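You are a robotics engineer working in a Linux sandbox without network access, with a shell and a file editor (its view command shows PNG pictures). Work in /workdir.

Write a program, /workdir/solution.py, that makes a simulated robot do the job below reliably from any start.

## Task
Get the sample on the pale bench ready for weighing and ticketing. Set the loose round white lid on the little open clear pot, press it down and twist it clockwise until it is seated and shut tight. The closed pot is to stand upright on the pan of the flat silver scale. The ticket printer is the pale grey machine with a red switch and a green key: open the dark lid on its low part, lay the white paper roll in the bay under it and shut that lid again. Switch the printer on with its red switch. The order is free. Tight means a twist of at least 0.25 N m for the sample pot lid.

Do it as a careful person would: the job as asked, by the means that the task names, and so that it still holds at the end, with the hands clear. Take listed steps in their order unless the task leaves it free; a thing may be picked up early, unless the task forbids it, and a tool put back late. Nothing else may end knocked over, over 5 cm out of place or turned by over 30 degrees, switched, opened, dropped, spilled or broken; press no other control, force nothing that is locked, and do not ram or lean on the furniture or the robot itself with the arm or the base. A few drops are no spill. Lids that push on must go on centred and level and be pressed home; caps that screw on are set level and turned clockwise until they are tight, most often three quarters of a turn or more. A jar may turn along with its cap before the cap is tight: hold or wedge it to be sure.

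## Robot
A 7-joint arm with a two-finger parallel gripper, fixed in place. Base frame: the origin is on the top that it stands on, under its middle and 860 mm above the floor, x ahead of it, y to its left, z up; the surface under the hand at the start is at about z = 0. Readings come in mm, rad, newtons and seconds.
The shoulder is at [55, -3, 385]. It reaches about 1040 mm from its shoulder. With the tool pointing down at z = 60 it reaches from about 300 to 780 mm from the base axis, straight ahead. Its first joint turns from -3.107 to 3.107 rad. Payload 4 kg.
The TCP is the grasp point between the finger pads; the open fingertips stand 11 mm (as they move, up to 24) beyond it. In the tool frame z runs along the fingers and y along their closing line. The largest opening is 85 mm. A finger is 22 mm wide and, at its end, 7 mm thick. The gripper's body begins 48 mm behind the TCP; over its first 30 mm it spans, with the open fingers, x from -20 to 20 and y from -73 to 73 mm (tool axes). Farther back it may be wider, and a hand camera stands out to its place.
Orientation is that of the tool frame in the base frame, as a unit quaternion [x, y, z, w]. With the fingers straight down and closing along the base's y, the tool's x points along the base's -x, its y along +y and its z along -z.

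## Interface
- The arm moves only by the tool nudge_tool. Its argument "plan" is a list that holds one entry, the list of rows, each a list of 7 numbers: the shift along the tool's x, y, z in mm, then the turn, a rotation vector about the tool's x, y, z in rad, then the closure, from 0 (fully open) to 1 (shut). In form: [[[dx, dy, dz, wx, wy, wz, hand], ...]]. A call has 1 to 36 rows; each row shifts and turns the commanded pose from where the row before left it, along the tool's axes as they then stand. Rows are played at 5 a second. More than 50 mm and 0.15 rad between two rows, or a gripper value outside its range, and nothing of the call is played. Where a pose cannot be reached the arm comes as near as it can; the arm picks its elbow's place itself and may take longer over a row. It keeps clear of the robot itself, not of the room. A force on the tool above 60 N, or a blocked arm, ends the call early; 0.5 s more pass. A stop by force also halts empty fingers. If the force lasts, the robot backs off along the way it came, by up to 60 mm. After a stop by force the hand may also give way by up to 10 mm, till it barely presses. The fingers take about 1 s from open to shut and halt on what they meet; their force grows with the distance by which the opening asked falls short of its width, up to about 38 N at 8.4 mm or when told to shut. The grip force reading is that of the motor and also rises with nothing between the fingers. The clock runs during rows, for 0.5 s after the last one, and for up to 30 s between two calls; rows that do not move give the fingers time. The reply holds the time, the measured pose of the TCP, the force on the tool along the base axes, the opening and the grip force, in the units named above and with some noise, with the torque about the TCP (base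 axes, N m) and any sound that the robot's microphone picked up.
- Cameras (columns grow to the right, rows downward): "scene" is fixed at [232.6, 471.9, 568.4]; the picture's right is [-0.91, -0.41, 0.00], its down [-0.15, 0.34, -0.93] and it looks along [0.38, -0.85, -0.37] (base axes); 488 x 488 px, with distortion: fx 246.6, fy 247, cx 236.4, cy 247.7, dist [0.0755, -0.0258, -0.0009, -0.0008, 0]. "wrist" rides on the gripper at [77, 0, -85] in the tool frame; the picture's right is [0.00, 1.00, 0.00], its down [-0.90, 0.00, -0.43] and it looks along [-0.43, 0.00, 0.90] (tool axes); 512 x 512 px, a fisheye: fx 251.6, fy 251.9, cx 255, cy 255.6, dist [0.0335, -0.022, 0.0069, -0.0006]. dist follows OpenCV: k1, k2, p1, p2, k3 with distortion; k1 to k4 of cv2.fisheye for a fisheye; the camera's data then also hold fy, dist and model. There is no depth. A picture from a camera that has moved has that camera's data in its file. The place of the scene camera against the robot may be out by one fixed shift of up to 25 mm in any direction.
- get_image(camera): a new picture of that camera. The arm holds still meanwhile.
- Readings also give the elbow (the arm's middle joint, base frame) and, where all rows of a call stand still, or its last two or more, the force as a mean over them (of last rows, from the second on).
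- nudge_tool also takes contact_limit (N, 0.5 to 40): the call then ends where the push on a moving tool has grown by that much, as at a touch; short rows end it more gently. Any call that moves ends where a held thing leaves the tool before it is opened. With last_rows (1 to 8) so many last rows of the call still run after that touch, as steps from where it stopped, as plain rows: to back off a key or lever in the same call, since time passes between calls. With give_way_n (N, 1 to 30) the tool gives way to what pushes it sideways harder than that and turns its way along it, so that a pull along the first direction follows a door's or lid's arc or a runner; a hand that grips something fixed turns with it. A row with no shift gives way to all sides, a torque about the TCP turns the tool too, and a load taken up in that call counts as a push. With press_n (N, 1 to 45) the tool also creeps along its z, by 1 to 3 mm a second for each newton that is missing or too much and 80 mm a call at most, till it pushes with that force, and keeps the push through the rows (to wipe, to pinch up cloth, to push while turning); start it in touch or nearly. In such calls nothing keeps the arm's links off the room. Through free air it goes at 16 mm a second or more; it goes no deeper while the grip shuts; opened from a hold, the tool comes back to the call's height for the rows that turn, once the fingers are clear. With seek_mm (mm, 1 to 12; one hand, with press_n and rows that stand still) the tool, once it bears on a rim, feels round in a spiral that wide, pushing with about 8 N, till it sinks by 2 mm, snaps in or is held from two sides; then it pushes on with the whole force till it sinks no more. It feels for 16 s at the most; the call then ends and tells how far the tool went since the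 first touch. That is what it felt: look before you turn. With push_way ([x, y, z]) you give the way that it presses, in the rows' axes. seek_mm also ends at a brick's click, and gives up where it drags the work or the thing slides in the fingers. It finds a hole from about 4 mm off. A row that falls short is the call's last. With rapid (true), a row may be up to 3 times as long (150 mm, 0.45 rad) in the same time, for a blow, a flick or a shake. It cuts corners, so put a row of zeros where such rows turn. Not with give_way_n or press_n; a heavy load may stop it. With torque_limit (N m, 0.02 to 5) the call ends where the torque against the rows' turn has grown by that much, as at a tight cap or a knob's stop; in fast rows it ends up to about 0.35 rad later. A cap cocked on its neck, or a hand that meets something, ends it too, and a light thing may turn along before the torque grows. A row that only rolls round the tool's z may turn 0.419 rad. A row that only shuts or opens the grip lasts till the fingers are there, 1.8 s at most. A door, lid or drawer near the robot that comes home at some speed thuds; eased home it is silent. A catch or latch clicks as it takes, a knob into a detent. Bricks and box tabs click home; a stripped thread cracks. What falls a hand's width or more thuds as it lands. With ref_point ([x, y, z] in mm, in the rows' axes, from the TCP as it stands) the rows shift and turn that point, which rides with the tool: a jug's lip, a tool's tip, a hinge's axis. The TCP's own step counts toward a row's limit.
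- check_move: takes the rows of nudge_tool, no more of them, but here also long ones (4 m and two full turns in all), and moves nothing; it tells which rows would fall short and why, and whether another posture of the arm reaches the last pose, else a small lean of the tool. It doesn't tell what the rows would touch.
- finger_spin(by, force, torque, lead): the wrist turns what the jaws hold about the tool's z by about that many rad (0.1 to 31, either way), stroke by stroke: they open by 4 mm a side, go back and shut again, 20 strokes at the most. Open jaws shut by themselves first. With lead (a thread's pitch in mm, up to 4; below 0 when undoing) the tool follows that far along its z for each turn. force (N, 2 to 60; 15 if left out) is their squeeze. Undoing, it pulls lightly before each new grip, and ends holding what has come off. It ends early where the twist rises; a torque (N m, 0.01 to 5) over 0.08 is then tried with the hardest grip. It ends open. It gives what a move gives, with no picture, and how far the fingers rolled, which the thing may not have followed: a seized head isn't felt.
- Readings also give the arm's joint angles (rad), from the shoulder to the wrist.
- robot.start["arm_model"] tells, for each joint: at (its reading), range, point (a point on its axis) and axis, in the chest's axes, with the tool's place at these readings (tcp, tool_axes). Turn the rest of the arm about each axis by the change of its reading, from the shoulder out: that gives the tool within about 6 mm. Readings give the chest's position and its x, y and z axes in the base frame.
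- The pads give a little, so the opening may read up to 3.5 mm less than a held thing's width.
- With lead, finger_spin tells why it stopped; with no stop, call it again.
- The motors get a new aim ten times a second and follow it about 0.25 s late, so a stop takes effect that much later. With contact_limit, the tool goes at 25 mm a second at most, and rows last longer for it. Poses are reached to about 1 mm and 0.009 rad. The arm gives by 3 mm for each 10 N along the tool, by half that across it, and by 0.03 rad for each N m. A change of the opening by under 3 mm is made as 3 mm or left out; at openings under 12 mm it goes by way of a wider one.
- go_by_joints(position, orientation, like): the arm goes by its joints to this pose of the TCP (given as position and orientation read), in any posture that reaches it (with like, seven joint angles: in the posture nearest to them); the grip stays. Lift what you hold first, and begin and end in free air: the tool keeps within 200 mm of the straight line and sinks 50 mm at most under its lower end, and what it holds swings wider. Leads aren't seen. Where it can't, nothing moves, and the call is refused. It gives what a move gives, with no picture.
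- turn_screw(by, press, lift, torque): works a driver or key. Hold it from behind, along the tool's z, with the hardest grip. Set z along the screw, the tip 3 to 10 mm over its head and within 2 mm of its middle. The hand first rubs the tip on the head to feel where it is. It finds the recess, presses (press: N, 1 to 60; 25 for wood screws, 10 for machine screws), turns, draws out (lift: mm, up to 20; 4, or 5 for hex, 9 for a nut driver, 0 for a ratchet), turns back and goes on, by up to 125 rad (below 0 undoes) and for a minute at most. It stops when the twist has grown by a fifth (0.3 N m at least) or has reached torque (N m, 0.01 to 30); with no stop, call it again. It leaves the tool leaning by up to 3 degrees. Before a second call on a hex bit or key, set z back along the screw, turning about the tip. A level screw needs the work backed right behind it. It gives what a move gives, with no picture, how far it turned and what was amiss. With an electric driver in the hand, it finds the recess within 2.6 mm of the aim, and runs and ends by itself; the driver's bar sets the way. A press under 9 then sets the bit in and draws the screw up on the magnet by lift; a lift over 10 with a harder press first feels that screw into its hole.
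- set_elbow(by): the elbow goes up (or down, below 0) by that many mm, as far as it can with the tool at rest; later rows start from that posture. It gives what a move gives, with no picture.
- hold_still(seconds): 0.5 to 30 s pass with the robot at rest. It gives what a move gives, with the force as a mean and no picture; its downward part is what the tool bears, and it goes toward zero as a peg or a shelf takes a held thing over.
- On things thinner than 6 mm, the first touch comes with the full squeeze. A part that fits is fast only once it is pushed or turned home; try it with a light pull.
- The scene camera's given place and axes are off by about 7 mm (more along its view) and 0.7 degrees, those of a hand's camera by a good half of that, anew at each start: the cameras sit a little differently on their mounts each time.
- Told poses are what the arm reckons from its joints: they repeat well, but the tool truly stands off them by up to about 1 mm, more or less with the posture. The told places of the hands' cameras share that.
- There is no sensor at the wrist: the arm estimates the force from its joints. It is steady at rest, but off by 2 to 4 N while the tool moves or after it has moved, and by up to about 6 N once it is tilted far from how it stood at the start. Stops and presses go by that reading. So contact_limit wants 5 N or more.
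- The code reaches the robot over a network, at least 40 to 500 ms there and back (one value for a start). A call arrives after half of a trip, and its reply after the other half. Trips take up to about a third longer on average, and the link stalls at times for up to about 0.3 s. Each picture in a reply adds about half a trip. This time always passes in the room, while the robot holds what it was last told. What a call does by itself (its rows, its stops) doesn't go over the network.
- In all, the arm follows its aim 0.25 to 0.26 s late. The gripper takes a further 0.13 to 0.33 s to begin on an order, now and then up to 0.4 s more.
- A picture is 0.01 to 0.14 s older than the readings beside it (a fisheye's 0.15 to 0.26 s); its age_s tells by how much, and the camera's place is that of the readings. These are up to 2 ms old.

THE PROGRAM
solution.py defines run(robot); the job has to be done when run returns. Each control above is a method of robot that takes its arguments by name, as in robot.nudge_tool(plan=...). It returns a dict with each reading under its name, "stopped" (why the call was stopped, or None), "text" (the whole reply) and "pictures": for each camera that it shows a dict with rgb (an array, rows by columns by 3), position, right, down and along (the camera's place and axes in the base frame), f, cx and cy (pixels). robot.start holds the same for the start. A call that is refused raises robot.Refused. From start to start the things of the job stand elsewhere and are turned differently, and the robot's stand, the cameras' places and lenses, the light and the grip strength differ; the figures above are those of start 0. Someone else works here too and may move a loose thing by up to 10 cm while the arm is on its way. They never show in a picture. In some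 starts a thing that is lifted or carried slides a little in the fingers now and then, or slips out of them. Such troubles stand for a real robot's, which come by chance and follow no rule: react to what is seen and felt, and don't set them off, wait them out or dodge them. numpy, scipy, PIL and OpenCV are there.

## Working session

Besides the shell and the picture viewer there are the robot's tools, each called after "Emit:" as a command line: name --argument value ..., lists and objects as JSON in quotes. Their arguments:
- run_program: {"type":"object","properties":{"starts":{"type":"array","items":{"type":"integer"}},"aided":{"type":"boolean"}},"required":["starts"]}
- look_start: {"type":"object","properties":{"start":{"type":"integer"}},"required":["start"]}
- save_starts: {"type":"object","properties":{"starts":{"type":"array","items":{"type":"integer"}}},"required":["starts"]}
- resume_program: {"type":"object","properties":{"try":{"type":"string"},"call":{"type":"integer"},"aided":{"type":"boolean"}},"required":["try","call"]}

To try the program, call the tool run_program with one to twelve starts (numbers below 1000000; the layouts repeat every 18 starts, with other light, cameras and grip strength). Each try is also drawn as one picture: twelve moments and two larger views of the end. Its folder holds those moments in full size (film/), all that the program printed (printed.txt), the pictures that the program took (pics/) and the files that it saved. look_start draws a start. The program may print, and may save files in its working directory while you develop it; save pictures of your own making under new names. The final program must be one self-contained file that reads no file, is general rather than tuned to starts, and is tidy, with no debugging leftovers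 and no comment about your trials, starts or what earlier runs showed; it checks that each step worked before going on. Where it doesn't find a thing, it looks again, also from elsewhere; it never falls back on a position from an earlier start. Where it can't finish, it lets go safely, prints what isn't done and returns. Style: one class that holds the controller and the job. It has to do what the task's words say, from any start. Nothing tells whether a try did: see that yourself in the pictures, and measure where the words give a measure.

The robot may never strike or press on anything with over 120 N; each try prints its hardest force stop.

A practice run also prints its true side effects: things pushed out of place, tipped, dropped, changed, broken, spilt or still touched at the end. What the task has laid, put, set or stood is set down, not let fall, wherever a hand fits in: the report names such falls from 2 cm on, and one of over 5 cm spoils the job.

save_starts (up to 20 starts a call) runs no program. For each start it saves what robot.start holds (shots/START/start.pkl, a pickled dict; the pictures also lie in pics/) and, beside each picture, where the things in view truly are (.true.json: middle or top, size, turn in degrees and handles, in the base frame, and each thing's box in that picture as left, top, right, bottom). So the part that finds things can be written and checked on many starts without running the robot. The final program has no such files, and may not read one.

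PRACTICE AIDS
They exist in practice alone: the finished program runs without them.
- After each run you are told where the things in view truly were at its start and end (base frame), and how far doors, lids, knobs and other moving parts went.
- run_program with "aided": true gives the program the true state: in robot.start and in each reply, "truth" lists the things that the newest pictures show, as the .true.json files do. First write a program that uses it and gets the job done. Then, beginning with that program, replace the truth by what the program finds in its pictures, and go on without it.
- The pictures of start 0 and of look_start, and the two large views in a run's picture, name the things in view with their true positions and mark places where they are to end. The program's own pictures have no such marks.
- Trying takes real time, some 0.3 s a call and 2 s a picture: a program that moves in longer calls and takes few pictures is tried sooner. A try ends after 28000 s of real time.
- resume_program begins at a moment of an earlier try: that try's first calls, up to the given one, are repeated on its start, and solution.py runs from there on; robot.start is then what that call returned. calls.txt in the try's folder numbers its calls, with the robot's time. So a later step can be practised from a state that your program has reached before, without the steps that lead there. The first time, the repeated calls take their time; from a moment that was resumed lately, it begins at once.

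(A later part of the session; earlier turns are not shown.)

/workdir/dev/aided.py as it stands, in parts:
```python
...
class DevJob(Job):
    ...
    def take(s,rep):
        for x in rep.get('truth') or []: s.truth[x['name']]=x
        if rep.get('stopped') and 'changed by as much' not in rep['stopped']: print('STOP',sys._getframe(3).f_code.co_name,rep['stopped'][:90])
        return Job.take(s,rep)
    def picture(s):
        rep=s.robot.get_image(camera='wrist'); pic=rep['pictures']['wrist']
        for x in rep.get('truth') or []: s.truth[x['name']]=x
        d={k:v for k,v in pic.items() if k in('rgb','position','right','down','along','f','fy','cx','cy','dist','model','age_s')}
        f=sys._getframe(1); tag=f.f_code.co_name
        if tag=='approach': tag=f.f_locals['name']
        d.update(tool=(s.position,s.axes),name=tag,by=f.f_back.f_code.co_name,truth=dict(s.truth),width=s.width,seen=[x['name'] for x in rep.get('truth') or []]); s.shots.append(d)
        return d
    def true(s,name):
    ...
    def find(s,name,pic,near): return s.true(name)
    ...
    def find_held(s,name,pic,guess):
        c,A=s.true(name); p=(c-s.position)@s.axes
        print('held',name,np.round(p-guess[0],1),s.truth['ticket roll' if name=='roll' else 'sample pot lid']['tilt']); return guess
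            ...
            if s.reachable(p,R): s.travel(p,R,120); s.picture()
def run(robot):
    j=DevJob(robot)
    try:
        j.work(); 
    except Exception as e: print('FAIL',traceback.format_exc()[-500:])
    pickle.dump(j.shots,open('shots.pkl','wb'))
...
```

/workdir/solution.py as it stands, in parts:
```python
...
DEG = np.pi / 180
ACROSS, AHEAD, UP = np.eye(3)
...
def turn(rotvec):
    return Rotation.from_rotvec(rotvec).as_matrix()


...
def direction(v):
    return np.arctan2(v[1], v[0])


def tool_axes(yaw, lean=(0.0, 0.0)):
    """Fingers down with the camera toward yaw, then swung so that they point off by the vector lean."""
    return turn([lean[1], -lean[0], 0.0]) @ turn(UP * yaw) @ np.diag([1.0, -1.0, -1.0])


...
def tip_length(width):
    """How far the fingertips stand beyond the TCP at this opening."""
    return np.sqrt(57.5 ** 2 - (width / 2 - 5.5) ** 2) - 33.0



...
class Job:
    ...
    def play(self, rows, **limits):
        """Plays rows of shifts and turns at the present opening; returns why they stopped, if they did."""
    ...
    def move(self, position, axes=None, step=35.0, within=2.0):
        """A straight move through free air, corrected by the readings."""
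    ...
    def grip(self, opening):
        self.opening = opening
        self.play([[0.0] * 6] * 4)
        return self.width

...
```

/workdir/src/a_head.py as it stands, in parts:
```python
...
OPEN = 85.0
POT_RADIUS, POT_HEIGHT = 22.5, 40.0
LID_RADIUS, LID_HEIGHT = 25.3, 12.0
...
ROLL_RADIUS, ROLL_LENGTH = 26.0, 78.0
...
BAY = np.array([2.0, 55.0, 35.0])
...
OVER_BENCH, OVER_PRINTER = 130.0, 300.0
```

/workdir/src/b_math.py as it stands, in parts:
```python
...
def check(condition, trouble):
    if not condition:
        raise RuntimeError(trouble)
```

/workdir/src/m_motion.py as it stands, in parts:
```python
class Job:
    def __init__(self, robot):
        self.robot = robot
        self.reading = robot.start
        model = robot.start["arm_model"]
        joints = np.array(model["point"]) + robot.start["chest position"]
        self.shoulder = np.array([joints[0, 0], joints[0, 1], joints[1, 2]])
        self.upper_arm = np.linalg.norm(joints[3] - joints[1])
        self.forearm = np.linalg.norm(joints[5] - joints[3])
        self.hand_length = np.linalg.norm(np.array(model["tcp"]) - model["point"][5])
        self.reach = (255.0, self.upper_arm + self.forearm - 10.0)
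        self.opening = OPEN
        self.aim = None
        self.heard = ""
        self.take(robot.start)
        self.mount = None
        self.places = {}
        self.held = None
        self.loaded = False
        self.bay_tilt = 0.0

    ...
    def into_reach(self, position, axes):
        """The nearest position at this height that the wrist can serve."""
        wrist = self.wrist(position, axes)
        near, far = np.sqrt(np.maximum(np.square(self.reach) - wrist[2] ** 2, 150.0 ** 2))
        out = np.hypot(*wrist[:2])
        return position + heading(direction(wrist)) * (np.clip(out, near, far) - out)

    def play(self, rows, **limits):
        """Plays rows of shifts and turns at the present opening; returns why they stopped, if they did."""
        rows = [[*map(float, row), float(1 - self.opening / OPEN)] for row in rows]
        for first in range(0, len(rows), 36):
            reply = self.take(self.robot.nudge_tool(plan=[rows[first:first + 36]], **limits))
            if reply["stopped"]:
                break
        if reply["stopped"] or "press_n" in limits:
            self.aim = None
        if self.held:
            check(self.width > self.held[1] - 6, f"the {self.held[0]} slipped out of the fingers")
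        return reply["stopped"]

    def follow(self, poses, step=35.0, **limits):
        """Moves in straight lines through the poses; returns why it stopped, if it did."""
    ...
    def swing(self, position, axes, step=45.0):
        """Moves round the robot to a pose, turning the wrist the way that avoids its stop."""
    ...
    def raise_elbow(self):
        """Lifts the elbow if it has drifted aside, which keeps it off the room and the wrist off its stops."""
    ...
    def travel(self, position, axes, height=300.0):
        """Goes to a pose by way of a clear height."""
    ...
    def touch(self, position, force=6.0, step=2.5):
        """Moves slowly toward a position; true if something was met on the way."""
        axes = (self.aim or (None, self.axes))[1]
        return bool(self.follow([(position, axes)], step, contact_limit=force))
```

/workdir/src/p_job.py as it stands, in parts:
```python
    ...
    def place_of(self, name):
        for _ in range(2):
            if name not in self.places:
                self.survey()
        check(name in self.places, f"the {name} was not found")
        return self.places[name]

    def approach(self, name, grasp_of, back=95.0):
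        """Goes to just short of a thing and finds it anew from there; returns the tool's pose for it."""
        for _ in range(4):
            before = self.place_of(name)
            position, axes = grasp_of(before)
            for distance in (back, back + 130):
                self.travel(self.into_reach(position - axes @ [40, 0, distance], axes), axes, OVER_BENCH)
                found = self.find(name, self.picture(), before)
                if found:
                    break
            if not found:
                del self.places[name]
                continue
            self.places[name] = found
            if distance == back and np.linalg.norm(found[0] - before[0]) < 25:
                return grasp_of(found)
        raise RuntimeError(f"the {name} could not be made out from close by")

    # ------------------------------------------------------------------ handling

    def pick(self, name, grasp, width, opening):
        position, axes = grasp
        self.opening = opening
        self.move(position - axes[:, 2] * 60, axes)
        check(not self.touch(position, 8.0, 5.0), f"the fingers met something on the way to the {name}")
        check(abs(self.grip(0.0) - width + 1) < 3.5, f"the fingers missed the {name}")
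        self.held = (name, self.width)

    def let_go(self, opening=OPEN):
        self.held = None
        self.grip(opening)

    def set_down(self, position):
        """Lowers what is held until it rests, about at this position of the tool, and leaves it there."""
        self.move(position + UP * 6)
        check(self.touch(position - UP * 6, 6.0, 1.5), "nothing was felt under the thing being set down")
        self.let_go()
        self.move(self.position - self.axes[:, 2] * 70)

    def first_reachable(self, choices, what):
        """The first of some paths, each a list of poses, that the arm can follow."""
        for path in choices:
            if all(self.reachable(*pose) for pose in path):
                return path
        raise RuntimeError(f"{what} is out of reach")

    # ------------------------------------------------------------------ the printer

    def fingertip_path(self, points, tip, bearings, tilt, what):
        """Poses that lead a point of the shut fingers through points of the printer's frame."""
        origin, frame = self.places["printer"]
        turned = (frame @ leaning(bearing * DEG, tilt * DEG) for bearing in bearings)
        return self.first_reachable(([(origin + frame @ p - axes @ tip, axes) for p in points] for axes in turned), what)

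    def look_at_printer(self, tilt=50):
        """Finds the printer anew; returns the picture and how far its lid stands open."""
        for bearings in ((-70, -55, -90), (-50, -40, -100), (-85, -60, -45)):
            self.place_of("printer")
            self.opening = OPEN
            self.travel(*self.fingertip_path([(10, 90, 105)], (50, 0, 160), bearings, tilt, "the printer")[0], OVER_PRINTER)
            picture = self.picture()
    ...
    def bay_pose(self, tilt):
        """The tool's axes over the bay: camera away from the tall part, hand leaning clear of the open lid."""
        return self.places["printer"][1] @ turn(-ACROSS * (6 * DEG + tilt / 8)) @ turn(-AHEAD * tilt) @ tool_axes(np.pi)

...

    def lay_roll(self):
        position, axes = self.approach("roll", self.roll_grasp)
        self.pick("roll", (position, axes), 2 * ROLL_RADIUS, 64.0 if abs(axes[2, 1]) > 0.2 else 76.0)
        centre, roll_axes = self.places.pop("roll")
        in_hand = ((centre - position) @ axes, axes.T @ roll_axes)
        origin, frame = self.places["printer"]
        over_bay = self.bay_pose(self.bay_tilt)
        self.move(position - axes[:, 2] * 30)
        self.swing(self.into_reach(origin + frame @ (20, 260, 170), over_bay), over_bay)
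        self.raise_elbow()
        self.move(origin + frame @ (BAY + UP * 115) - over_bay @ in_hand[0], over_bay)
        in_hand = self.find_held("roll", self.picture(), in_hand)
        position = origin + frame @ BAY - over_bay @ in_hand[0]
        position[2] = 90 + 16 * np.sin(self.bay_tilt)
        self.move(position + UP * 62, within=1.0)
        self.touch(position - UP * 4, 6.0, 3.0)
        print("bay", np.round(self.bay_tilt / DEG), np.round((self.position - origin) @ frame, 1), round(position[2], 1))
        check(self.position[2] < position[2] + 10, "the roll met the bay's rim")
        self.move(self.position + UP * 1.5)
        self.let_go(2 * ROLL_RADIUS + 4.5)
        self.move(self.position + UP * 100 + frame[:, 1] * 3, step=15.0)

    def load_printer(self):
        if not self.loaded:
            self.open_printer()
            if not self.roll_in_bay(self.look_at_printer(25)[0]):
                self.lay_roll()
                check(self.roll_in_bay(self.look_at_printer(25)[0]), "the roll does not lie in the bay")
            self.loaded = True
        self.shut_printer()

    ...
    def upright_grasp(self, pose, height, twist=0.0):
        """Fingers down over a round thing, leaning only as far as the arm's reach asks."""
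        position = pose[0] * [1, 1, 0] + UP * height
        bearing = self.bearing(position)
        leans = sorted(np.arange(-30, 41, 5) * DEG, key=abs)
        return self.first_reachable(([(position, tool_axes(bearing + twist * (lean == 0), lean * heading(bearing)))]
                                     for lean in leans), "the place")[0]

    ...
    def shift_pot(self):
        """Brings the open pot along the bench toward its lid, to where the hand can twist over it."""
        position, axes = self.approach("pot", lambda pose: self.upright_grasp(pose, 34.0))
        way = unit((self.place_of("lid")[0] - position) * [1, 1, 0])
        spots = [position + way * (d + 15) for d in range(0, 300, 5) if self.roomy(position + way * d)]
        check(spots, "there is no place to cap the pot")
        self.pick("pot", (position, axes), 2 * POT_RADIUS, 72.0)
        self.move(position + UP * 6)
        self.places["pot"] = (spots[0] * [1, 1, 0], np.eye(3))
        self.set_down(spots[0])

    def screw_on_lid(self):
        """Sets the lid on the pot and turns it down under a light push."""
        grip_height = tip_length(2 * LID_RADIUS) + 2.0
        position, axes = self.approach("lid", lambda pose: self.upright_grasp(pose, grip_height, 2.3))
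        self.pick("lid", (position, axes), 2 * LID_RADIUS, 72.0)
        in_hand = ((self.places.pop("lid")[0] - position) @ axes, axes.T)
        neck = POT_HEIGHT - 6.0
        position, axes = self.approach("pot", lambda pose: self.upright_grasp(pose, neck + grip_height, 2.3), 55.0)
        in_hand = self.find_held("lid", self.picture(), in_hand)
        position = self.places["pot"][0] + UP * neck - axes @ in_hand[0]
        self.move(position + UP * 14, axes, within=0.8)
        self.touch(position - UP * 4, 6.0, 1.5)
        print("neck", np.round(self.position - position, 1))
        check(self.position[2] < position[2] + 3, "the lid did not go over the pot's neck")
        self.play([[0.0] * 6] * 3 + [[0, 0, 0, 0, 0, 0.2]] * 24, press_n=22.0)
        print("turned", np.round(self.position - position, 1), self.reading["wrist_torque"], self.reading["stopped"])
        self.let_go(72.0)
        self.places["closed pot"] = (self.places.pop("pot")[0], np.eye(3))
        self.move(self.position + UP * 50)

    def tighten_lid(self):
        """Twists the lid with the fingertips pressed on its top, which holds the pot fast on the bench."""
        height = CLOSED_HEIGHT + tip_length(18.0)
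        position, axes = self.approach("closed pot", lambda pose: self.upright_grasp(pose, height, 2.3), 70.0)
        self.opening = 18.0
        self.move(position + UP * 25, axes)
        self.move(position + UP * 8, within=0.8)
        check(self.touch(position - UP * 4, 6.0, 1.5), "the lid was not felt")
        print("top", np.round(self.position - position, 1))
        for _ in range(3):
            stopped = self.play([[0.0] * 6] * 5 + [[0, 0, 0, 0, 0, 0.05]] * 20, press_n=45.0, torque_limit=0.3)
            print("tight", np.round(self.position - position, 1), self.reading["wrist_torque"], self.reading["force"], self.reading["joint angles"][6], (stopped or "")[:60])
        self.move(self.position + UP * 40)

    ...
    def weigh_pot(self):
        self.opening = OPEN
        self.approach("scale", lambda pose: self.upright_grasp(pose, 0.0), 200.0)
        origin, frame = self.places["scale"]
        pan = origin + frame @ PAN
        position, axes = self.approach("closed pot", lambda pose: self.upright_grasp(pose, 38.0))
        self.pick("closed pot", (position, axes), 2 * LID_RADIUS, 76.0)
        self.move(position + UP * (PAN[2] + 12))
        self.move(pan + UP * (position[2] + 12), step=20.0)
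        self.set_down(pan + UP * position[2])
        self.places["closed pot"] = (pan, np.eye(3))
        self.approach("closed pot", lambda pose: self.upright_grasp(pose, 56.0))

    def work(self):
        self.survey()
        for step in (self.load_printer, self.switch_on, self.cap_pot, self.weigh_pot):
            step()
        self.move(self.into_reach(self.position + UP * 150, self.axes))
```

Emit:
run_program --starts '[0]' --aided true

```text
start 0: the program ran to its end; ended at 114 s after 61 calls; force stops 0; side effects: roll is still touched; ticket roll was let fall 2 cm into its place; picture: runs/015_start0/film.png
truly, at the start (base frame, mm): sample pot middle [280.0, -102.0, 20.0], turned 30.0 degrees; check scale pan top [360.0, -308.0, 18.0], turned 180.0 degrees; ticket roll lid middle [681.0, -489.0, 110.0], turned to -0.0 degrees (shut 0.0, open 105.0); ticket roll middle [658.0, -38.0, 26.0], turned 48.0 degrees; ticket station power switch middle [713.0, -414.0, 72.0], turned to -8.0 degrees (shut -8.0, open 8.0); slate blue tester bottle pump middle [260.0, -537.0, 194.0], slid to -0.0 (shut 0.0, open 8.0); copper brown shampoo bottle pump middle [132.0, -546.0, 206.0], slid to -0.0 (shut 0.0, open 8.0); sage green hair oil box flap middle [20.0, -528.0, 152.0], turned to -0.0 degrees (shut 0.0, open 160.0); slate blue tester bottle middle [260.0, -540.0, 88.0], turned -180.0 degrees; copper brown shampoo bottle middle [130.0, -550.0, 93.0], turned 180.0 degrees; white price ticket middle [250.0, -750.0, 457.0], turned -180.0 degrees; hair oil box flap middle [-65.0, -238.0, 152.0], turned to -0.0 degrees (shut 0.0, open 160.0); check scale middle [360.0, -290.0, 9.0], turned 180.0 degrees; sage green hair oil box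 flap middle [-70.0, -508.0, 152.0], turned to -0.0 degrees (shut 0.0, open 160.0); check scale tare button middle [305.0, -204.0, 19.0], slid to -0.0 (shut 0.0, open 2.0); navy hair mask tube middle [-50.0, -380.0, 104.0], turned -168.0 degrees
truly, at the end (base frame, mm): sample pot middle [280.0, -102.0, 20.0], turned 30.0 degrees; check scale pan top [360.0, -308.0, 18.0], turned 180.0 degrees; ticket roll lid middle [681.0, -569.0, 172.0], turned to 105.0 degrees (shut 0.0, open 105.0); ticket roll middle [665.0, -36.0, 26.0], turned 48.0 degrees; ticket station power switch middle [713.0, -414.0, 72.0], turned to -8.0 degrees (shut -8.0, open 8.0); sample pot lid middle [520.0, -90.0, 6.0], turned -180.0 degrees; return slip card middle [580.0, -225.0, 0.0], turned -176.0 degrees; old yellow offer ticket middle [770.0, -230.0, 0.0], turned 168.0 degrees; rubber stamp middle [550.0, -350.0, 39.0], turned -170.0 degrees; green print key middle [658.0, -415.0, 73.0], slid to -0.0 (shut 0.0, open 4.0); check scale tare button middle [305.0, -204.0, 19.0], slid to -0.0 (shut 0.0, open 2.0); check scale middle [360.0, -290.0, 9.0], turned 180.0 degrees
truly, parts that move: ticket roll lid turns from 0 (shut) to 105 (open) degrees: -0 at the start, -0 to 105 on the way, 105 at the end; ticket station power switch turns from -8 (shut) to 8 (open) degrees: -8 at the start, -8 to -8 on the way, -8 at the end; slate blue tester bottle pump slides from 0 (shut) to 8 (open) mm: -0 at the start, -0 to -0 on the way, -0 at the end; copper brown shampoo bottle pump slides from 0 (shut) to 8 (open) mm: -0 at the start, -0 to -0 on the way, -0 at the end; sage green hair oil box flap turns from 0 (shut) to 160 (open) degrees: -0 at the start, -0 to -0 on the way, -0 at the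 end; hair oil box flap turns from 0 (shut) to 160 (open) degrees: -0 at the start, -0 to -0 on the way, -0 at the end; sage green hair oil box flap turns from 0 (shut) to 160 (open) degrees: -0 at the start, -0 to -0 on the way, -0 at the end; check scale tare button slides from 0 (shut) to 2 (open) mm: -0 at the start, -0 to -0 on the way, -0 at the end
STOP swing stopped in row 1: the held thing left the tool; the commanded pose is now the measured one
FAIL ^^^^^^^^^^^^^^^^^^^^^^^^^^^^^^^^^^^^^^^
  File "solution.py", line 268, in follow
    return self.play(rows, **limits)
           ~~~~~~~~~^^^^^^^^^^^^^^^^
  File "solution.py", line 254, in play
    check(self.width > self.held[1] - 6, f"the {self.held[0]} slipped out of the fingers")
    ~~~~~^^^^^^^^^^^^^^^^^^^^^^^^^^^^^^^^^^^^^^^^^^^^^^^^^^^^^^^^^^^^^^^^^^^^^^^^^^^^^^^^^
  File "solution.py", line 76, in check
    raise RuntimeError(trouble)
RuntimeError: the roll slipped out of the fingers
```

```bash
cd /workdir; tail -9 runs/015_start0/calls.txt | cut -c1-400; ls runs/015_start0 runs/015_start0/film
```

```text
53 102.1 s nudge_tool
54 104.2 s set_elbow
55 105.1 s nudge_tool
56 105.4 s get_image
57 106.8 s nudge_tool
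58 110.0 s nudge_tool
59 112.2 s nudge_tool
60 113.2 s nudge_tool
61 114.3 s nudge_tool
runs/015_start0:
calls.txt
film
film.png
pics
printed.txt
shots.pkl
solution.py

runs/015_start0/film:
00_0s.png
01_12s.png
02_19s.png
03_33s.png
04_46s.png
05_52s.png
06_63s.png
07_71s.png
08_86s.png
09_96s.png
10_102s.png
11_114s.png
```

View /workdir/runs/015_start0/film.png

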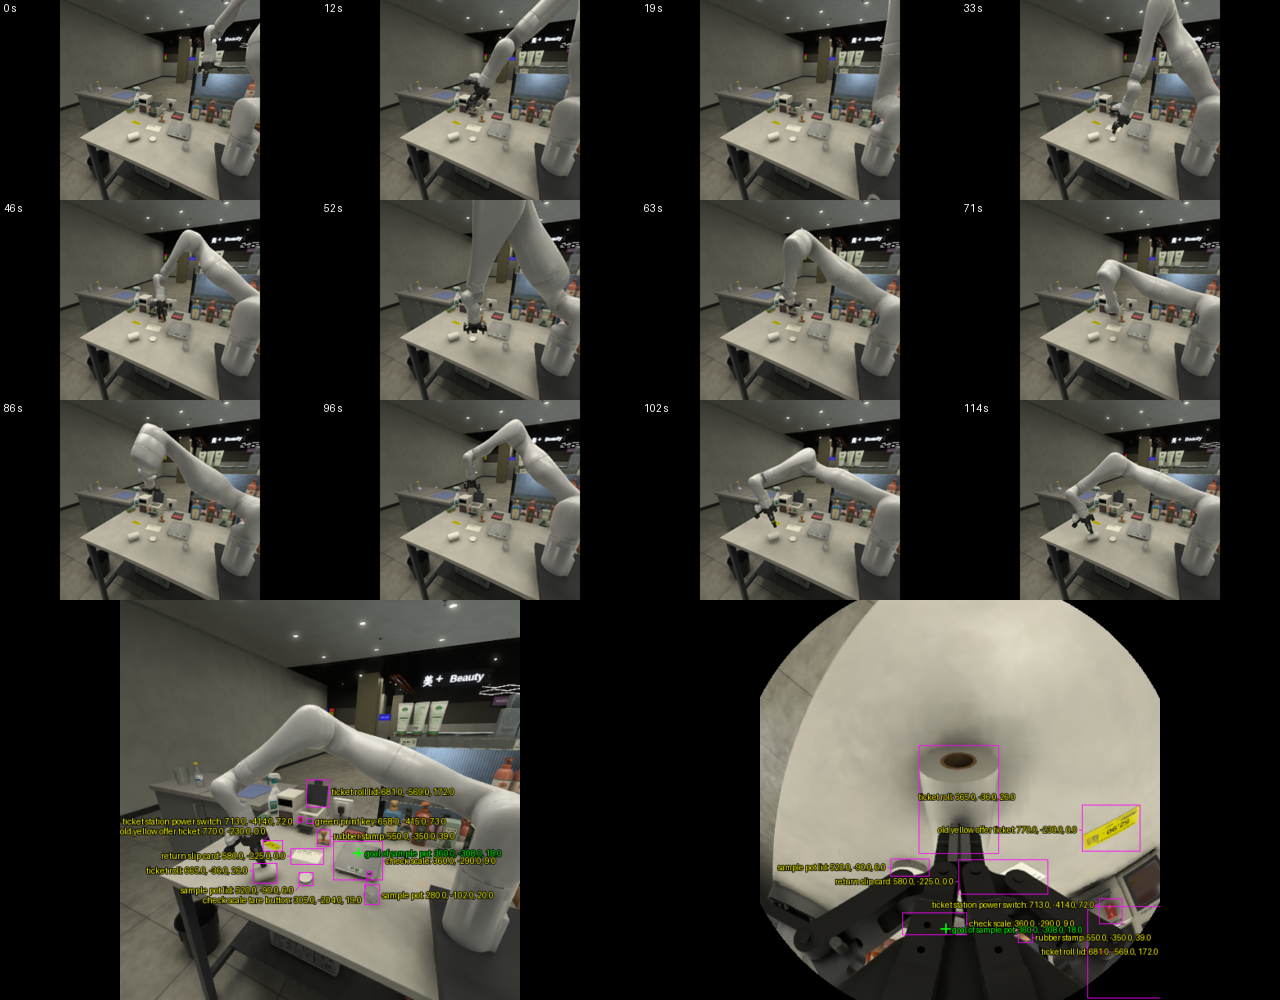

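```bash
cd /workdir; cat > dev/e4.py <<'E'
exec_marker=0
def run(robot):
    j=DevJob(robot)
    j.picture()
    for d,pitch in ((8,0),(8,18),(8,18),(12,18),(6,0),(8,18)):
        j.opening=76; j.move(j.position+UP*60); j.picture(); c,A=j.true('roll'); pitch*=DEG
        depth = tip_length(52) + 11 * abs(np.tan(pitch)) - d / np.cos(pitch)
        R=turn(UP*direction(A[:,2]))@turn(AHEAD*pitch)@tool_axes(0.0); p=c-R[:,2]*depth
        j.move(p-R[:,2]*60,R); j.move(p); j.grip(0); out=[]
        def rec(): out.append((j.width,np.round((j.true('roll')[0]-j.position)@j.axes,1).tolist()))
        j.picture(); rec(); j.move(p+UP*15); j.picture(); rec(); j.play([[0]*6]*10); j.picture(); rec(); j.move(p+UP*15+ACROSS*60); j.move(p+UP*15); j.picture(); rec()
        print(d,round(depth,1),out,j.reading['gripper_force'])
        j.move(p+UP*1); j.grip(76)
    pickle.dump(j.shots,open('shots.pkl','wb'))
E
python3 - <<'E'
import re
s=open('/workdir/dev/aided.py').read()
i=s.index('def run(robot)')
open('/workdir/dev/aidedbase.py','w').write(s[:i])
open('/workdir/dev/aidedrun.py','w').write(s[i:])
E
rm dev/aided.py; cat > dev/mk.sh <<'E'
cd /workdir; cat src/[a-y]_*.py dev/aidedbase.py ${1:-dev/aidedrun.py} > solution.py; python3 -m py_compile solution.py
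E
sh dev/mk.sh dev/e4.py
```

```text
(no output)
```

Emit:
resume_program --try "015_start0" --call 55 --aided true

```text
start 0: the program ran to its end; ended at 238 s after 106 calls; force stops 1, the hardest at 63 N; side effects: none; picture: runs/016_start0/film.png
truly, at the start (base frame, mm): sample pot middle [280.0, -102.0, 20.0], turned 30.0 degrees; check scale pan top [360.0, -308.0, 18.0], turned 180.0 degrees; ticket roll lid middle [681.0, -489.0, 110.0], turned to -0.0 degrees (shut 0.0, open 105.0); ticket roll middle [658.0, -38.0, 26.0], turned 48.0 degrees; ticket station power switch middle [713.0, -414.0, 72.0], turned to -8.0 degrees (shut -8.0, open 8.0); slate blue tester bottle pump middle [260.0, -537.0, 194.0], slid to -0.0 (shut 0.0, open 8.0); copper brown shampoo bottle pump middle [132.0, -546.0, 206.0], slid to -0.0 (shut 0.0, open 8.0); sage green hair oil box flap middle [20.0, -528.0, 152.0], turned to -0.0 degrees (shut 0.0, open 160.0); slate blue tester bottle middle [260.0, -540.0, 88.0], turned -180.0 degrees; copper brown shampoo bottle middle [130.0, -550.0, 93.0], turned 180.0 degrees; white price ticket middle [250.0, -750.0, 457.0], turned -180.0 degrees; hair oil box flap middle [-65.0, -238.0, 152.0], turned to -0.0 degrees (shut 0.0, open 160.0); check scale middle [360.0, -290.0, 9.0], turned 180.0 degrees; sage green hair oil box flap middle [-70.0, -508.0, 152.0], turned to -0.0 degrees (shut 0.0, open 160.0); check scale tare button middle [305.0, -204.0, 19.0], slid to -0.0 (shut 0.0, open 2.0); navy hair mask tube middle [-50.0, -380.0, 104.0], turned -168.0 degrees
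truly, at the end (base frame, mm): sample pot middle [280.0, -102.0, 20.0], turned 30.0 degrees; check scale pan top [360.0, -308.0, 18.0], turned 180.0 degrees; ticket roll lid middle [681.0, -569.0, 172.0], turned to 105.0 degrees (shut 0.0, open 105.0); ticket roll middle [635.0, -51.0, 26.0], turned 48.0 degrees; ticket station power switch middle [713.0, -414.0, 72.0], turned to -8.0 degrees (shut -8.0, open 8.0); sample pot lid middle [520.0, -90.0, 6.0], turned -180.0 degrees; return slip card middle [580.0, -225.0, 0.0], turned -176.0 degrees; old yellow offer ticket middle [770.0, -230.0, 0.0], turned 168.0 degrees; rubber stamp middle [550.0, -350.0, 39.0], turned -170.0 degrees; check scale tare button middle [305.0, -204.0, 19.0], slid to -0.0 (shut 0.0, open 2.0); green print key middle [658.0, -415.0, 73.0], slid to -0.0 (shut 0.0, open 4.0); check scale middle [360.0, -290.0, 9.0], turned 180.0 degrees
truly, parts that move: ticket roll lid turns from 0 (shut) to 105 (open) degrees: -0 at the start, -0 to 105 on the way, 105 at the end; ticket station power switch turns from -8 (shut) to 8 (open) degrees: -8 at the start, -8 to -8 on the way, -8 at the end; slate blue tester bottle pump slides from 0 (shut) to 8 (open) mm: -0 at the start, -0 to -0 on the way, -0 at the end; copper brown shampoo bottle pump slides from 0 (shut) to 8 (open) mm: -0 at the start, -0 to -0 on the way, -0 at the end; sage green hair oil box flap turns from 0 (shut) to 160 (open) degrees: -0 at the start, -0 to -0 on the way, -0 at the end; hair oil box flap turns from 0 (shut) to 160 (open) degrees: -0 at the start, -0 to -0 on the way, -0 at the end; sage green hair oil box flap turns from 0 (shut) to 160 (open) degrees: -0 at the start, -0 to -0 on the way, -0 at the end; check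 scale tare button slides from 0 (shut) to 2 (open) mm: -0 at the start, -0 to -0 on the way, -0 at the end
8 12.7 [(51.5, [0.1, -0.3, 12.6]), (51.5, [0.1, -0.5, 12.6]), (51.5, [0.1, -0.5, 12.5]), (46.8, [-8.4, -1.0, 30.8])] 36.2
STOP move stopped in row 1: the force on the tool passed its limit at 63 N (the readings are from af
8 15.9 [(51.5, [-1.3, -0.9, 15.3]), (51.5, [-0.7, -1.2, 15.9]), (51.5, [-1.1, -0.7, 15.5]), (51.5, [-0.3, -0.9, 15.1])] 37.7
8 15.9 [(52.0, [-1.2, -1.4, 17.1]), (52.0, [-0.8, -0.3, 16.0]), (52.0, [-1.4, -0.2, 16.6]), (52.0, [-1.5, -0.7, 17.1])] 37.1
12 11.7 [(51.5, [-0.2, -1.0, 12.3]), (51.5, [-0.4, -0.5, 12.4]), (51.5, [-0.6, -0.9, 12.4]), (49.7, [-6.9, -0.8, 31.9])] 36.7
6 14.7 [(51.5, [0.3, -0.8, 14.2]), (51.5, [0.5, -0.4, 14.2]), (51.5, [-0.1, -1.1, 14.9]), (51.5, [-0.0, -1.0, 14.9])] 37.3
8 15.9 [(51.5, [0.1, -0.7, 16.6]), (51.5, [0.7, 0.1, 16.4]), (51.5, [-0.2, -0.5, 17.2]), (51.5, [-0.1, -0.5, 17.4])] 36.9
```

```bash
cd /workdir; cat > dev/e4.py <<'E'
def run(robot):
    j=DevJob(robot)
    j.picture()
    for name,h,w in (('roll',24,52),('roll',24,52),('roll',24,52),('roll',24,52),('lid',23,50),('lid',23,50),('lid',23,50)):
        j.opening=80; j.move(j.position*[1,1,0]+UP*110); j.picture(); c,A=j.true(name)
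        R=tool_axes(direction(A[:,2]) if name=='roll' else 0); p=c*[1,1,0]+UP*h
        j.travel(p+UP*70,R,110); j.touch(p,8,5); j.grip(0); out=[]
        def rec(t):
            T=j.truth['ticket roll' if name=='roll' else 'sample pot lid']
            out.append('%s:%.0f %s t%d'%(t,j.width,np.round((T['centre']-j.position)@j.axes).astype(int).tolist(),T['tilt']))
        j.move(p+UP*35); rec('up')
        for k in range(6):
            if j.width<w-5: break
            j.follow([(p+UP*35+ACROSS*80*((k+1)%2),R)]); rec(k)
        o=[out[0]]+[b for a,b in zip(out,out[1:]) if a.split(':')[1]!=b.split(':')[1]]
        print(name,' | '.join(o))
        if j.width>w-5: j.touch(p-UP*3,6,4)
        j.grip(80)
E
sh dev/mk.sh dev/e4.py
```

```text
(no output)
```

Emit:
resume_program --try "015_start0" --call 55 --aided true

```text
start 0: the program ran to its end; ended at 279 s after 100 calls; force stops 0; side effects: none; picture: runs/017_start0/film.png
truly, at the start (base frame, mm): sample pot middle [280.0, -102.0, 20.0], turned 30.0 degrees; check scale pan top [360.0, -308.0, 18.0], turned 180.0 degrees; ticket roll lid middle [681.0, -489.0, 110.0], turned to -0.0 degrees (shut 0.0, open 105.0); ticket roll middle [658.0, -38.0, 26.0], turned 48.0 degrees; ticket station power switch middle [713.0, -414.0, 72.0], turned to -8.0 degrees (shut -8.0, open 8.0); slate blue tester bottle pump middle [260.0, -537.0, 194.0], slid to -0.0 (shut 0.0, open 8.0); copper brown shampoo bottle pump middle [132.0, -546.0, 206.0], slid to -0.0 (shut 0.0, open 8.0); sage green hair oil box flap middle [20.0, -528.0, 152.0], turned to -0.0 degrees (shut 0.0, open 160.0); slate blue tester bottle middle [260.0, -540.0, 88.0], turned -180.0 degrees; copper brown shampoo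 bottle middle [130.0, -550.0, 93.0], turned 180.0 degrees; white price ticket middle [250.0, -750.0, 457.0], turned -180.0 degrees; hair oil box flap middle [-65.0, -238.0, 152.0], turned to -0.0 degrees (shut 0.0, open 160.0); check scale middle [360.0, -290.0, 9.0], turned 180.0 degrees; sage green hair oil box flap middle [-70.0, -508.0, 152.0], turned to -0.0 degrees (shut 0.0, open 160.0); check scale tare button middle [305.0, -204.0, 19.0], slid to -0.0 (shut 0.0, open 2.0); navy hair mask tube middle [-50.0, -380.0, 104.0], turned -168.0 degrees
truly, at the end (base frame, mm): sample pot middle [280.0, -102.0, 20.0], turned 30.0 degrees; check scale pan top [360.0, -308.0, 18.0], turned 180.0 degrees; ticket roll lid middle [681.0, -569.0, 172.0], turned to 105.0 degrees (shut 0.0, open 105.0); ticket roll middle [660.0, -39.0, 26.0], turned 47.0 degrees; sample pot lid middle [520.0, -91.0, 6.0], turned -180.0 degrees; return slip card middle [580.0, -225.0, 0.0], turned -176.0 degrees; check scale tare button middle [305.0, -204.0, 19.0], slid to -0.0 (shut 0.0, open 2.0); check scale middle [360.0, -290.0, 9.0], turned 180.0 degrees; rubber stamp middle [550.0, -350.0, 39.0], turned -170.0 degrees; old yellow offer ticket middle [770.0, -230.0, 0.0], turned 168.0 degrees; ink pad middle [430.0, -520.0, 8.0], turned -180.0 degrees
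truly, parts that move: ticket roll lid turns from 0 (shut) to 105 (open) degrees: -0 at the start, -0 to 105 on the way, 105 at the end; ticket station power switch turns from -8 (shut) to 8 (open) degrees: -8 at the start, -8 to -8 on the way, -8 at the end; slate blue tester bottle pump slides from 0 (shut) to 8 (open) mm: -0 at the start, -0 to -0 on the way, -0 at the end; copper brown shampoo bottle pump slides from 0 (shut) to 8 (open) mm: -0 at the start, -0 to -0 on the way, -0 at the end; sage green hair oil box flap turns from 0 (shut) to 160 (open) degrees: -0 at the start, -0 to -0 on the way, -0 at the end; hair oil box flap turns from 0 (shut) to 160 (open) degrees: -0 at the start, -0 to -0 on the way, -0 at the end; sage green hair oil box flap turns from 0 (shut) to 160 (open) degrees: -0 at the start, -0 to -0 on the way, -0 at the end; check scale tare button slides from 0 (shut) to 2 (open) mm: -0 at the start, -0 to -0 on the way, -0 at the end
roll up:52 [0, -1, -2] t0 | 0:52 [-1, -1, 22] t6 | 1:42 [-1, -1, 36] t7
roll up:51 [0, -1, -2] t23 | 0:51 [0, 0, -2] t23 | 1:51 [0, -1, -1] t23 | 2:51 [0, 0, -1] t23 | 3:51 [0, -1, -2] t23 | 4:52 [1, 0, 33] t22 | 5:43 [0, -1, 35] t21
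roll up:51 [0, 0, -2] t22 | 0:51 [1, -1, -2] t22 | 2:51 [0, -1, -2] t22 | 3:51 [1, -1, -2] t22 | 4:51 [0, -1, -2] t22 | 5:51 [0, 0, -2] t22
roll up:51 [1, 0, -1] t22 | 0:51 [1, -1, -1] t22 | 1:51 [0, -1, -1] t22 | 4:51 [0, -1, -2] t22 | 5:51 [1, -1, -1] t22
lid up:51 [1, 0, 17] t0 | 0:51 [0, 0, 17] t0 | 1:51 [1, 0, 17] t0 | 2:51 [1, -1, 17] t0 | 4:51 [1, 0, 17] t0 | 5:51 [0, 0, 17] t0
lid up:51 [-1, 0, 17] t0 | 0:51 [-1, -1, 17] t0 | 1:51 [0, 0, 17] t0 | 3:51 [-1, 0, 17] t0 | 5:51 [0, -1, 17] t0
lid up:51 [0, -1, 17] t0 | 0:51 [0, 0, 17] t0 | 1:51 [0, -1, 17] t0 | 2:51 [-1, 0, 17] t0 | 4:51 [0, -1, 17] t0 | 5:51 [-1, 0, 11] t0
```

```bash
cd /workdir; python3 - <<'E'
s=open('src/p_job.py').read()
def rep(a,b,cnt=1):
    global s
    assert s.count(a)>=1,a
    s=s.replace(a,b)
def between(a,b,new):
    global s
    i=s.index(a); k=s.index(b,i) if b else len(s)
    s=s[:i]+new+s[k:]
between('    def approach(','    # ------------------------------------------------------------------ handling','''    def approach(self, name, grasp_of, offset=(40, 0, 95)):
        """Goes to just short of a thing and finds it anew from there; returns the tool's pose for it."""
        for _ in range(4):
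            before = self.place_of(name)
            position, axes = grasp_of(before)
            for farther in (0.0, 140.0):
                station = self.into_reach(position - axes @ (offset + UP * farther), axes)
                self.travel(station, axes, 0.0 if self.held else OVER_BENCH)
                self.view = self.picture()
                found = self.find(name, self.view, before)
                if found:
                    break
            if not found:
                del self.places[name]
                check(not self.held, f"the {name} is no longer where it was")
                continue
            self.places[name] = found
            if not farther and np.linalg.norm(found[0] - before[0]) < 25:
                return grasp_of(found)
        raise RuntimeError(f"the {name} could not be made out from close by")

''')
between('    def pick(','    def first_reachable','''    def pick(self, name, grasp, width, opening):
        """Grips a thing; returns its pose in the tool's frame."""
        position, axes = grasp
        self.opening = opening
        self.move(position - axes[:, 2] * 60, axes)
        check(not self.touch(position, 8.0, 5.0), f"the fingers met something on the way to the {name}")
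        check(abs(self.grip(0.0) - width + 0.5) < 3.0, f"the fingers missed the {name}")
        self.held = {"name": name, "width": self.width, "height": position[2]}
        centre, own_axes = self.places[name]
        return (centre - position) @ axes * [1, 0, 1], axes.T @ own_axes

    def let_go(self, opening=OPEN):
        self.note_held_place()
        self.held = None
        self.grip(opening)

    def note_held_place(self):
        if self.held:
            centre, own_axes = self.places[self.held["name"]]
            self.places[self.held["name"]] = (np.array([*self.position[:2], centre[2]]), own_axes)

    def set_down(self, position):
        """Lowers what is held until it rests, about at this position of the tool, and leaves it there."""
        self.move(position + UP * 6)
        check(self.touch(position - UP * 6, 6.0, 1.5), "nothing was felt under the thing being set down")
        self.let_go()
        self.move(self.position - self.axes[:, 2] * 70)

    def back_off(self):
        """After a setback, sets down what is held and takes the hand clear."""
        try:
            if self.over_printer():
                self.move(self.into_reach(self.position + UP * max(20.0, 175 - self.position[2]), self.axes), step=15.0)
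                origin, frame = self.places["printer"]
                self.move(self.into_reach(origin + frame @ (0, 290, self.position[2]), self.axes))
            if self.held:
                self.touch(self.position * [1, 1, 0] + UP * (self.held["height"] - 4), 6.0, 4.0)
        except (RuntimeError, self.robot.Refused) as trouble:
            print(f"While backing off: {trouble}.")
        self.let_go(OPEN if self.width > 30 else self.opening)
        self.move(self.into_reach(self.position - self.axes[:, 2] * 70, self.axes))
        self.grip(OPEN)

    def over_printer(self):
        if "printer" not in self.places:
            return False
        origin, frame = self.places["printer"]
        x, y, _ = (self.position - origin) @ frame
        return -100 < x < 220 and -70 < y < 175

''')
between('    def lay_roll(','    def load_printer','''    def lay_roll(self):
        """Carries the roll low to the printer's front, lifts it over the wall and lowers it into the bay."""
        position, axes = self.approach("roll", self.roll_grasp)
        in_hand = self.pick("roll", (position, axes), 2 * ROLL_RADIUS, 64.0 if abs(axes[2, 1]) > 0.2 else 76.0)
        origin, frame = self.places["printer"]
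        over_bay = self.bay_pose(self.bay_tilt)

        def roll_at(*point):
            return origin + frame @ point - over_bay @ in_hand[0], over_bay

        self.move(self.into_reach(position + UP * 40, axes))
        self.swing(self.into_reach(*roll_at(10, 330, 66)), over_bay)
        self.raise_elbow()
        self.move(*roll_at(BAY[0], 215, 60))
        in_hand = self.find_held("roll", self.picture(), in_hand)
        clear = 112 + ROLL_RADIUS + ROLL_LENGTH / 2 * abs((over_bay @ in_hand[1])[2, 2])
        bottom = roll_at(*BAY)[0] * [1, 1, 0] + UP * (90 + 16 * np.sin(self.bay_tilt))
        over = roll_at(*BAY[:2], clear)
        self.follow([roll_at(BAY[0], 200, clear), roll_at(BAY[0], 90, clear), over, over, over, (bottom + UP * 28, over_bay)], 30.0)
        self.touch(bottom - UP * 4, 6.0, 3.0)
        print("bay", np.round(self.bay_tilt / DEG), np.round((self.position - origin) @ frame, 1), round(bottom[2], 1))
        check(self.position[2] < bottom[2] + 10, "the roll met the bay's rim")
        self.move(self.position + UP * 1.5)
        self.let_go(2 * ROLL_RADIUS + 4.5)
        self.move(self.position + UP * 100 + frame[:, 1] * 3, step=15.0)

''')
between('    def screw_on_lid(','    def tighten_lid','''    def screw_on_lid(self):
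        """Sets the lid on the pot and turns it down under a light push."""
        grip_height = tip_length(2 * LID_RADIUS) + 2.0
        neck = POT_HEIGHT - 6.0
        position, axes = self.approach("lid", lambda pose: self.upright_grasp(pose, grip_height, 2.3))
        in_hand = self.pick("lid", (position, axes), 2 * LID_RADIUS, 72.0)
        self.move(position + UP * (neck + 14))
        position, axes = self.approach("pot", lambda pose: self.upright_grasp(pose, neck + grip_height, 2.3), (62, 0, 14))
        in_hand = self.find_held("lid", self.view, in_hand)
        position = self.places["pot"][0] + UP * neck - axes @ in_hand[0]
        self.move(position + UP * 14, axes, within=0.8)
        self.touch(position - UP * 4, 6.0, 1.5)
        print("neck", np.round(self.position - position, 1))
        check(self.position[2] < position[2] + 3, "the lid did not go over the pot's neck")
        self.play([[0.0] * 6] * 3 + [[0, 0, 0, 0, 0, 0.2]] * 24, press_n=22.0)
        print("turned", np.round(self.position - position, 1), self.reading["wrist_torque"])
        self.let_go(72.0)
        self.places["closed pot"] = (self.places.pop("pot")[0], np.eye(3))
        self.move(self.position + UP * 50)

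''')
rep('''self.upright_grasp(pose, height, 2.3), 70.0)''','''self.upright_grasp(pose, height, 2.3), (50, 0, 50))''')
rep('''self.upright_grasp(pose, 0.0), 200.0)''','''self.upright_grasp(pose, 0.0), (60, 0, 190))''')
rep('''        self.places["pot"] = (spots[0] * [1, 1, 0], np.eye(3))
''','')
between('    def work(',None,'''    def work(self):
        steps = {"the paper roll is not in the shut printer": self.load_printer,
                 "the printer is not switched on": self.switch_on,
                 "the pot is not shut tight": self.cap_pot,
                 "the closed pot is not on the scale": self.weigh_pot}
        undone = []
        for lack, step in steps.items():
            for _ in range(5):
                try:
                    step()
                    break
                except (RuntimeError, self.robot.Refused) as trouble:
                    print(f"Setback: {trouble}.")
                    self.back_off()
            else:
                undone.append(lack)
        self.move(self.into_reach(self.position + UP * 120, self.axes))
        print("Not done: " + "; ".join(undone) + "." if undone else "The job is done.")
''')
open('src/p_job.py','w').write(s)
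s=open('src/m_motion.py').read()
rep('''        if self.held:
            check(self.width > self.held[1] - 6, f"the {self.held[0]} slipped out of the fingers")
''','''        if self.held and (self.width < self.held["width"] - 3 or "left the tool" in (reply["stopped"] or "")):
            name = self.held["name"]
            if self.width < self.held["width"] - 1.5:
                self.note_held_place()
                self.held = None
            raise RuntimeError(f"the {name} slipped out of the fingers")
''')
rep('''        self.loaded = False
''','''        self.view = None
        self.loaded = False
''')
open('src/m_motion.py','w').write(s)
E
sed -i "s/if rep.get('stopped') and 'changed by as much' not in rep\['stopped'\]: print('STOP',sys._getframe(3).f_code.co_name,rep\['stopped'\]\[:90\])/if rep.get('stopped') and 'changed by as much' not in rep['stopped']: print('STOP',[sys._getframe(k).f_code.co_name for k in (3,4)],rep['stopped'][:70],np.round(rep['position']),rep['width'])/" dev/aidedbase.py; sh dev/mk.sh
```

```text
(no output)
```

Emit:
run_program --starts '[0,9]' --aided true

```text
start 0: the program ran to its end; ended at 419 s after 216 calls; force stops 0; side effects: none; picture: runs/018_start0/film.png
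truly, at the start (base frame, mm): sample pot middle [280.0, -102.0, 20.0], turned 30.0 degrees; check scale pan top [360.0, -308.0, 18.0], turned 180.0 degrees; ticket roll lid middle [681.0, -489.0, 110.0], turned to -0.0 degrees (shut 0.0, open 105.0); ticket roll middle [658.0, -38.0, 26.0], turned 48.0 degrees; ticket station power switch middle [713.0, -414.0, 72.0], turned to -8.0 degrees (shut -8.0, open 8.0); slate blue tester bottle pump middle [260.0, -537.0, 194.0], slid to -0.0 (shut 0.0, open 8.0); copper brown shampoo bottle pump middle [132.0, -546.0, 206.0], slid to -0.0 (shut 0.0, open 8.0); sage green hair oil box flap middle [20.0, -528.0, 152.0], turned to -0.0 degrees (shut 0.0, open 160.0); slate blue tester bottle middle [260.0, -540.0, 88.0], turned -180.0 degrees; copper brown shampoo bottle middle [130.0, -550.0, 93.0], turned 180.0 degrees; white price ticket middle [250.0, -750.0, 457.0], turned -180.0 degrees; hair oil box flap middle [-65.0, -238.0, 152.0], turned to -0.0 degrees (shut 0.0, open 160.0); check scale middle [360.0, -290.0, 9.0], turned 180.0 degrees; sage green hair oil box flap middle [-70.0, -508.0, 152.0], turned to -0.0 degrees (shut 0.0, open 160.0); check scale tare button middle [305.0, -204.0, 19.0], slid to -0.0 (shut 0.0, open 2.0); navy hair mask tube middle [-50.0, -380.0, 104.0], turned -168.0 degrees
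truly, at the end (base frame, mm): sample pot middle [360.0, -307.0, 38.0], turned -28.0 degrees; check scale pan top [360.0, -308.0, 18.0], turned -180.0 degrees; ticket roll lid middle [682.0, -571.0, 172.0], turned to 105.0 degrees (shut 0.0, open 105.0); ticket roll middle [683.0, -353.0, 26.0], turned 178.0 degrees; ticket station power switch middle [712.0, -416.0, 72.0], turned to 8.0 degrees (shut -8.0, open 8.0); sample pot lid middle [360.0, -307.0, 55.0], turned -143.0 degrees; check scale middle [360.0, -290.0, 9.0], turned -180.0 degrees; check scale tare button middle [305.0, -204.0, 19.0], slid to -0.0 (shut 0.0, open 2.0); slate blue tester bottle pump middle [260.0, -537.0, 194.0], slid to -0.0 (shut 0.0, open 8.0); slate blue tester bottle middle [260.0, -540.0, 88.0], turned -180.0 degrees; rubber stamp middle [550.0, -350.0, 39.0], turned -170.0 degrees; copper brown shampoo bottle pump middle [132.0, -546.0, 206.0], slid to -0.0 (shut 0.0, open 8.0); ink pad middle [430.0, -520.0, 8.0], turned -180.0 degrees; return slip card middle [580.0, -225.0, 0.0], turned -176.0 degrees; copper brown shampoo bottle middle [130.0, -550.0, 93.0], turned 180.0 degrees; green print key middle [657.0, -417.0, 73.0], slid to -0.0 (shut 0.0, open 4.0)
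truly, parts that move: ticket roll lid turns from 0 (shut) to 105 (open) degrees: -0 at the start, -0 to 105 on the way, 105 at the end; ticket station power switch turns from -8 (shut) to 8 (open) degrees: -8 at the start, -8 to 8 on the way, 8 at the end; slate blue tester bottle pump slides from 0 (shut) to 8 (open) mm: -0 at the start, -0 to -0 on the way, -0 at the end; copper brown shampoo bottle pump slides from 0 (shut) to 8 (open) mm: -0 at the start, -0 to -0 on the way, -0 at the end; sage green hair oil box flap turns from 0 (shut) to 160 (open) degrees: -0 at the start, -0 to -0 on the way, -0 at the end; hair oil box flap turns from 0 (shut) to 160 (open) degrees: -0 at the start, -0 to -0 on the way, -0 at the end; sage green hair oil box flap turns from 0 (shut) to 160 (open) degrees: -0 at the start, -0 to -0 on the way, -0 at the end; check scale tare button slides from 0 (shut) to 2 (open) mm: -0 at the start, -0 to -0 on the way, -0 at the end
STOP ['move', 'lay_roll'] stopped in row 4: the held thing left the tool; the commanded pose is  [ 678. -336.   74.] 41.6
Setback: the roll slipped out of the fingers.
Setback: the fingers met something on the way to the roll.
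Setback: the fingers met something on the way to the roll.
Setback: the fingers met something on the way to the roll.
Setback: the fingers met something on the way to the roll.
held lid [-0.6 -0.4 -0.4] 0
neck [ 0.5  0.6 -0.1]
turned [-0.1  0.2 -3.2] [0.13, 0.09, 0.17]
top [ 0.2 -0.6 -0.1]
STOP ['cap_pot', 'work'] stopped in row 10: the torque grew by the amount asked; the commanded  [350. -99.  67.] 13.5
tight [ 1.2 -0.7 -0.1] [0.28, 0.1, 0.18] [-0.5, -0.8, 5.5] 2.777 stopped in row 10: the torque grew by the amount asked; the 
STOP ['cap_pot', 'work'] stopped in row 16: the torque grew by the amount asked; the commanded  [353. -99.  67.] 17.2
tight [ 4.4 -1.1 -0.1] [0.23, 0.28, 0.13] [-0.4, -0.1, 8.2] 2.332 stopped in row 16: the torque grew by the amount asked; the 
STOP ['cap_pot', 'work'] stopped in row 8: the torque grew by the amount asked; the commanded p [ 355. -100.   67.] 16.9
tight [ 6.1 -1.6 -0.1] [0.14, 0.04, 0.17] [-0.8, 0.4, 6.4] 2.241 stopped in row 8: the torque grew by the amount asked; the c
Not done: the paper roll is not in the shut printer.

start 9: the program ran to its end; ended at 642 s after 399 calls; force stops 0; side effects: ticket roll was let fall 2 cm into its place; picture: runs/018_start9/film.png
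truly, at the start (base frame, mm): sample pot middle [168.0, -250.0, 20.0], turned 99.0 degrees; check scale pan top [72.0, -508.0, 18.0], turned 135.0 degrees; ticket roll lid middle [172.0, -863.0, 110.0], turned to -0.0 degrees (shut 0.0, open 105.0); ticket roll middle [625.0, -576.0, 26.0], turned 15.0 degrees; ticket station power switch middle [247.0, -832.0, 72.0], turned to -8.0 degrees (shut -8.0, open 8.0)
truly, at the end (base frame, mm): sample pot middle [191.0, -278.0, 20.0], turned 99.0 degrees; check scale pan top [72.0, -508.0, 18.0], turned 135.0 degrees; ticket roll lid middle [171.0, -863.0, 110.0], turned to -0.0 degrees (shut 0.0, open 105.0); ticket station power switch middle [246.0, -833.0, 72.0], turned to 8.0 degrees (shut -8.0, open 8.0)
truly, parts that move: ticket roll lid turns from 0 (shut) to 105 (open) degrees: -0 at the start, -0 to 104 on the way, -0 at the end; ticket station power switch turns from -8 (shut) to 8 (open) degrees: -8 at the start, -8 to 8 on the way, 8 at the end; check scale tare button slides from 0 (shut) to 2 (open) mm: -0 at the start, -0 to -0 on the way, -0 at the end; slate blue tester bottle pump slides from 0 (shut) to 8 (open) mm: -0 at the start, -0 to -0 on the way, -0 at the end; hair oil box flap turns from 0 (shut) to 160 (open) degrees: -0 at the start, -0 to -0 on the way, -0 at the end; copper brown shampoo bottle pump slides from 0 (shut) to 8 (open) mm: -0 at the start, -0 to -0 on the way, -0 at the end; green print key slides from 0 (shut) to 4 (open) mm: -0 at the start, -0 to -0 on the way, -0 at the end; spray bottle trigger turns from 0 (shut) to 20 (open) degrees: -0 at the start, -0 to -0 on the way, -0 at the end
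held roll [1.1 1.1 1.9] 4
bay 34.0 [ -8.2  58.6 100.4] 98.9
Setback: the fingers missed the lid.
Setback: the fingers missed the lid.
Setback: the fingers missed the lid.
Setback: the fingers missed the lid.
Setback: the fingers missed the lid.
Setback: the closed pot was not found.
Setback: the closed pot was not found.
Setback: the closed pot was not found.
Setback: the closed pot was not found.
Setback: the closed pot was not found.
Not done: the pot is not shut tight; the closed pot is not on the scale.
```

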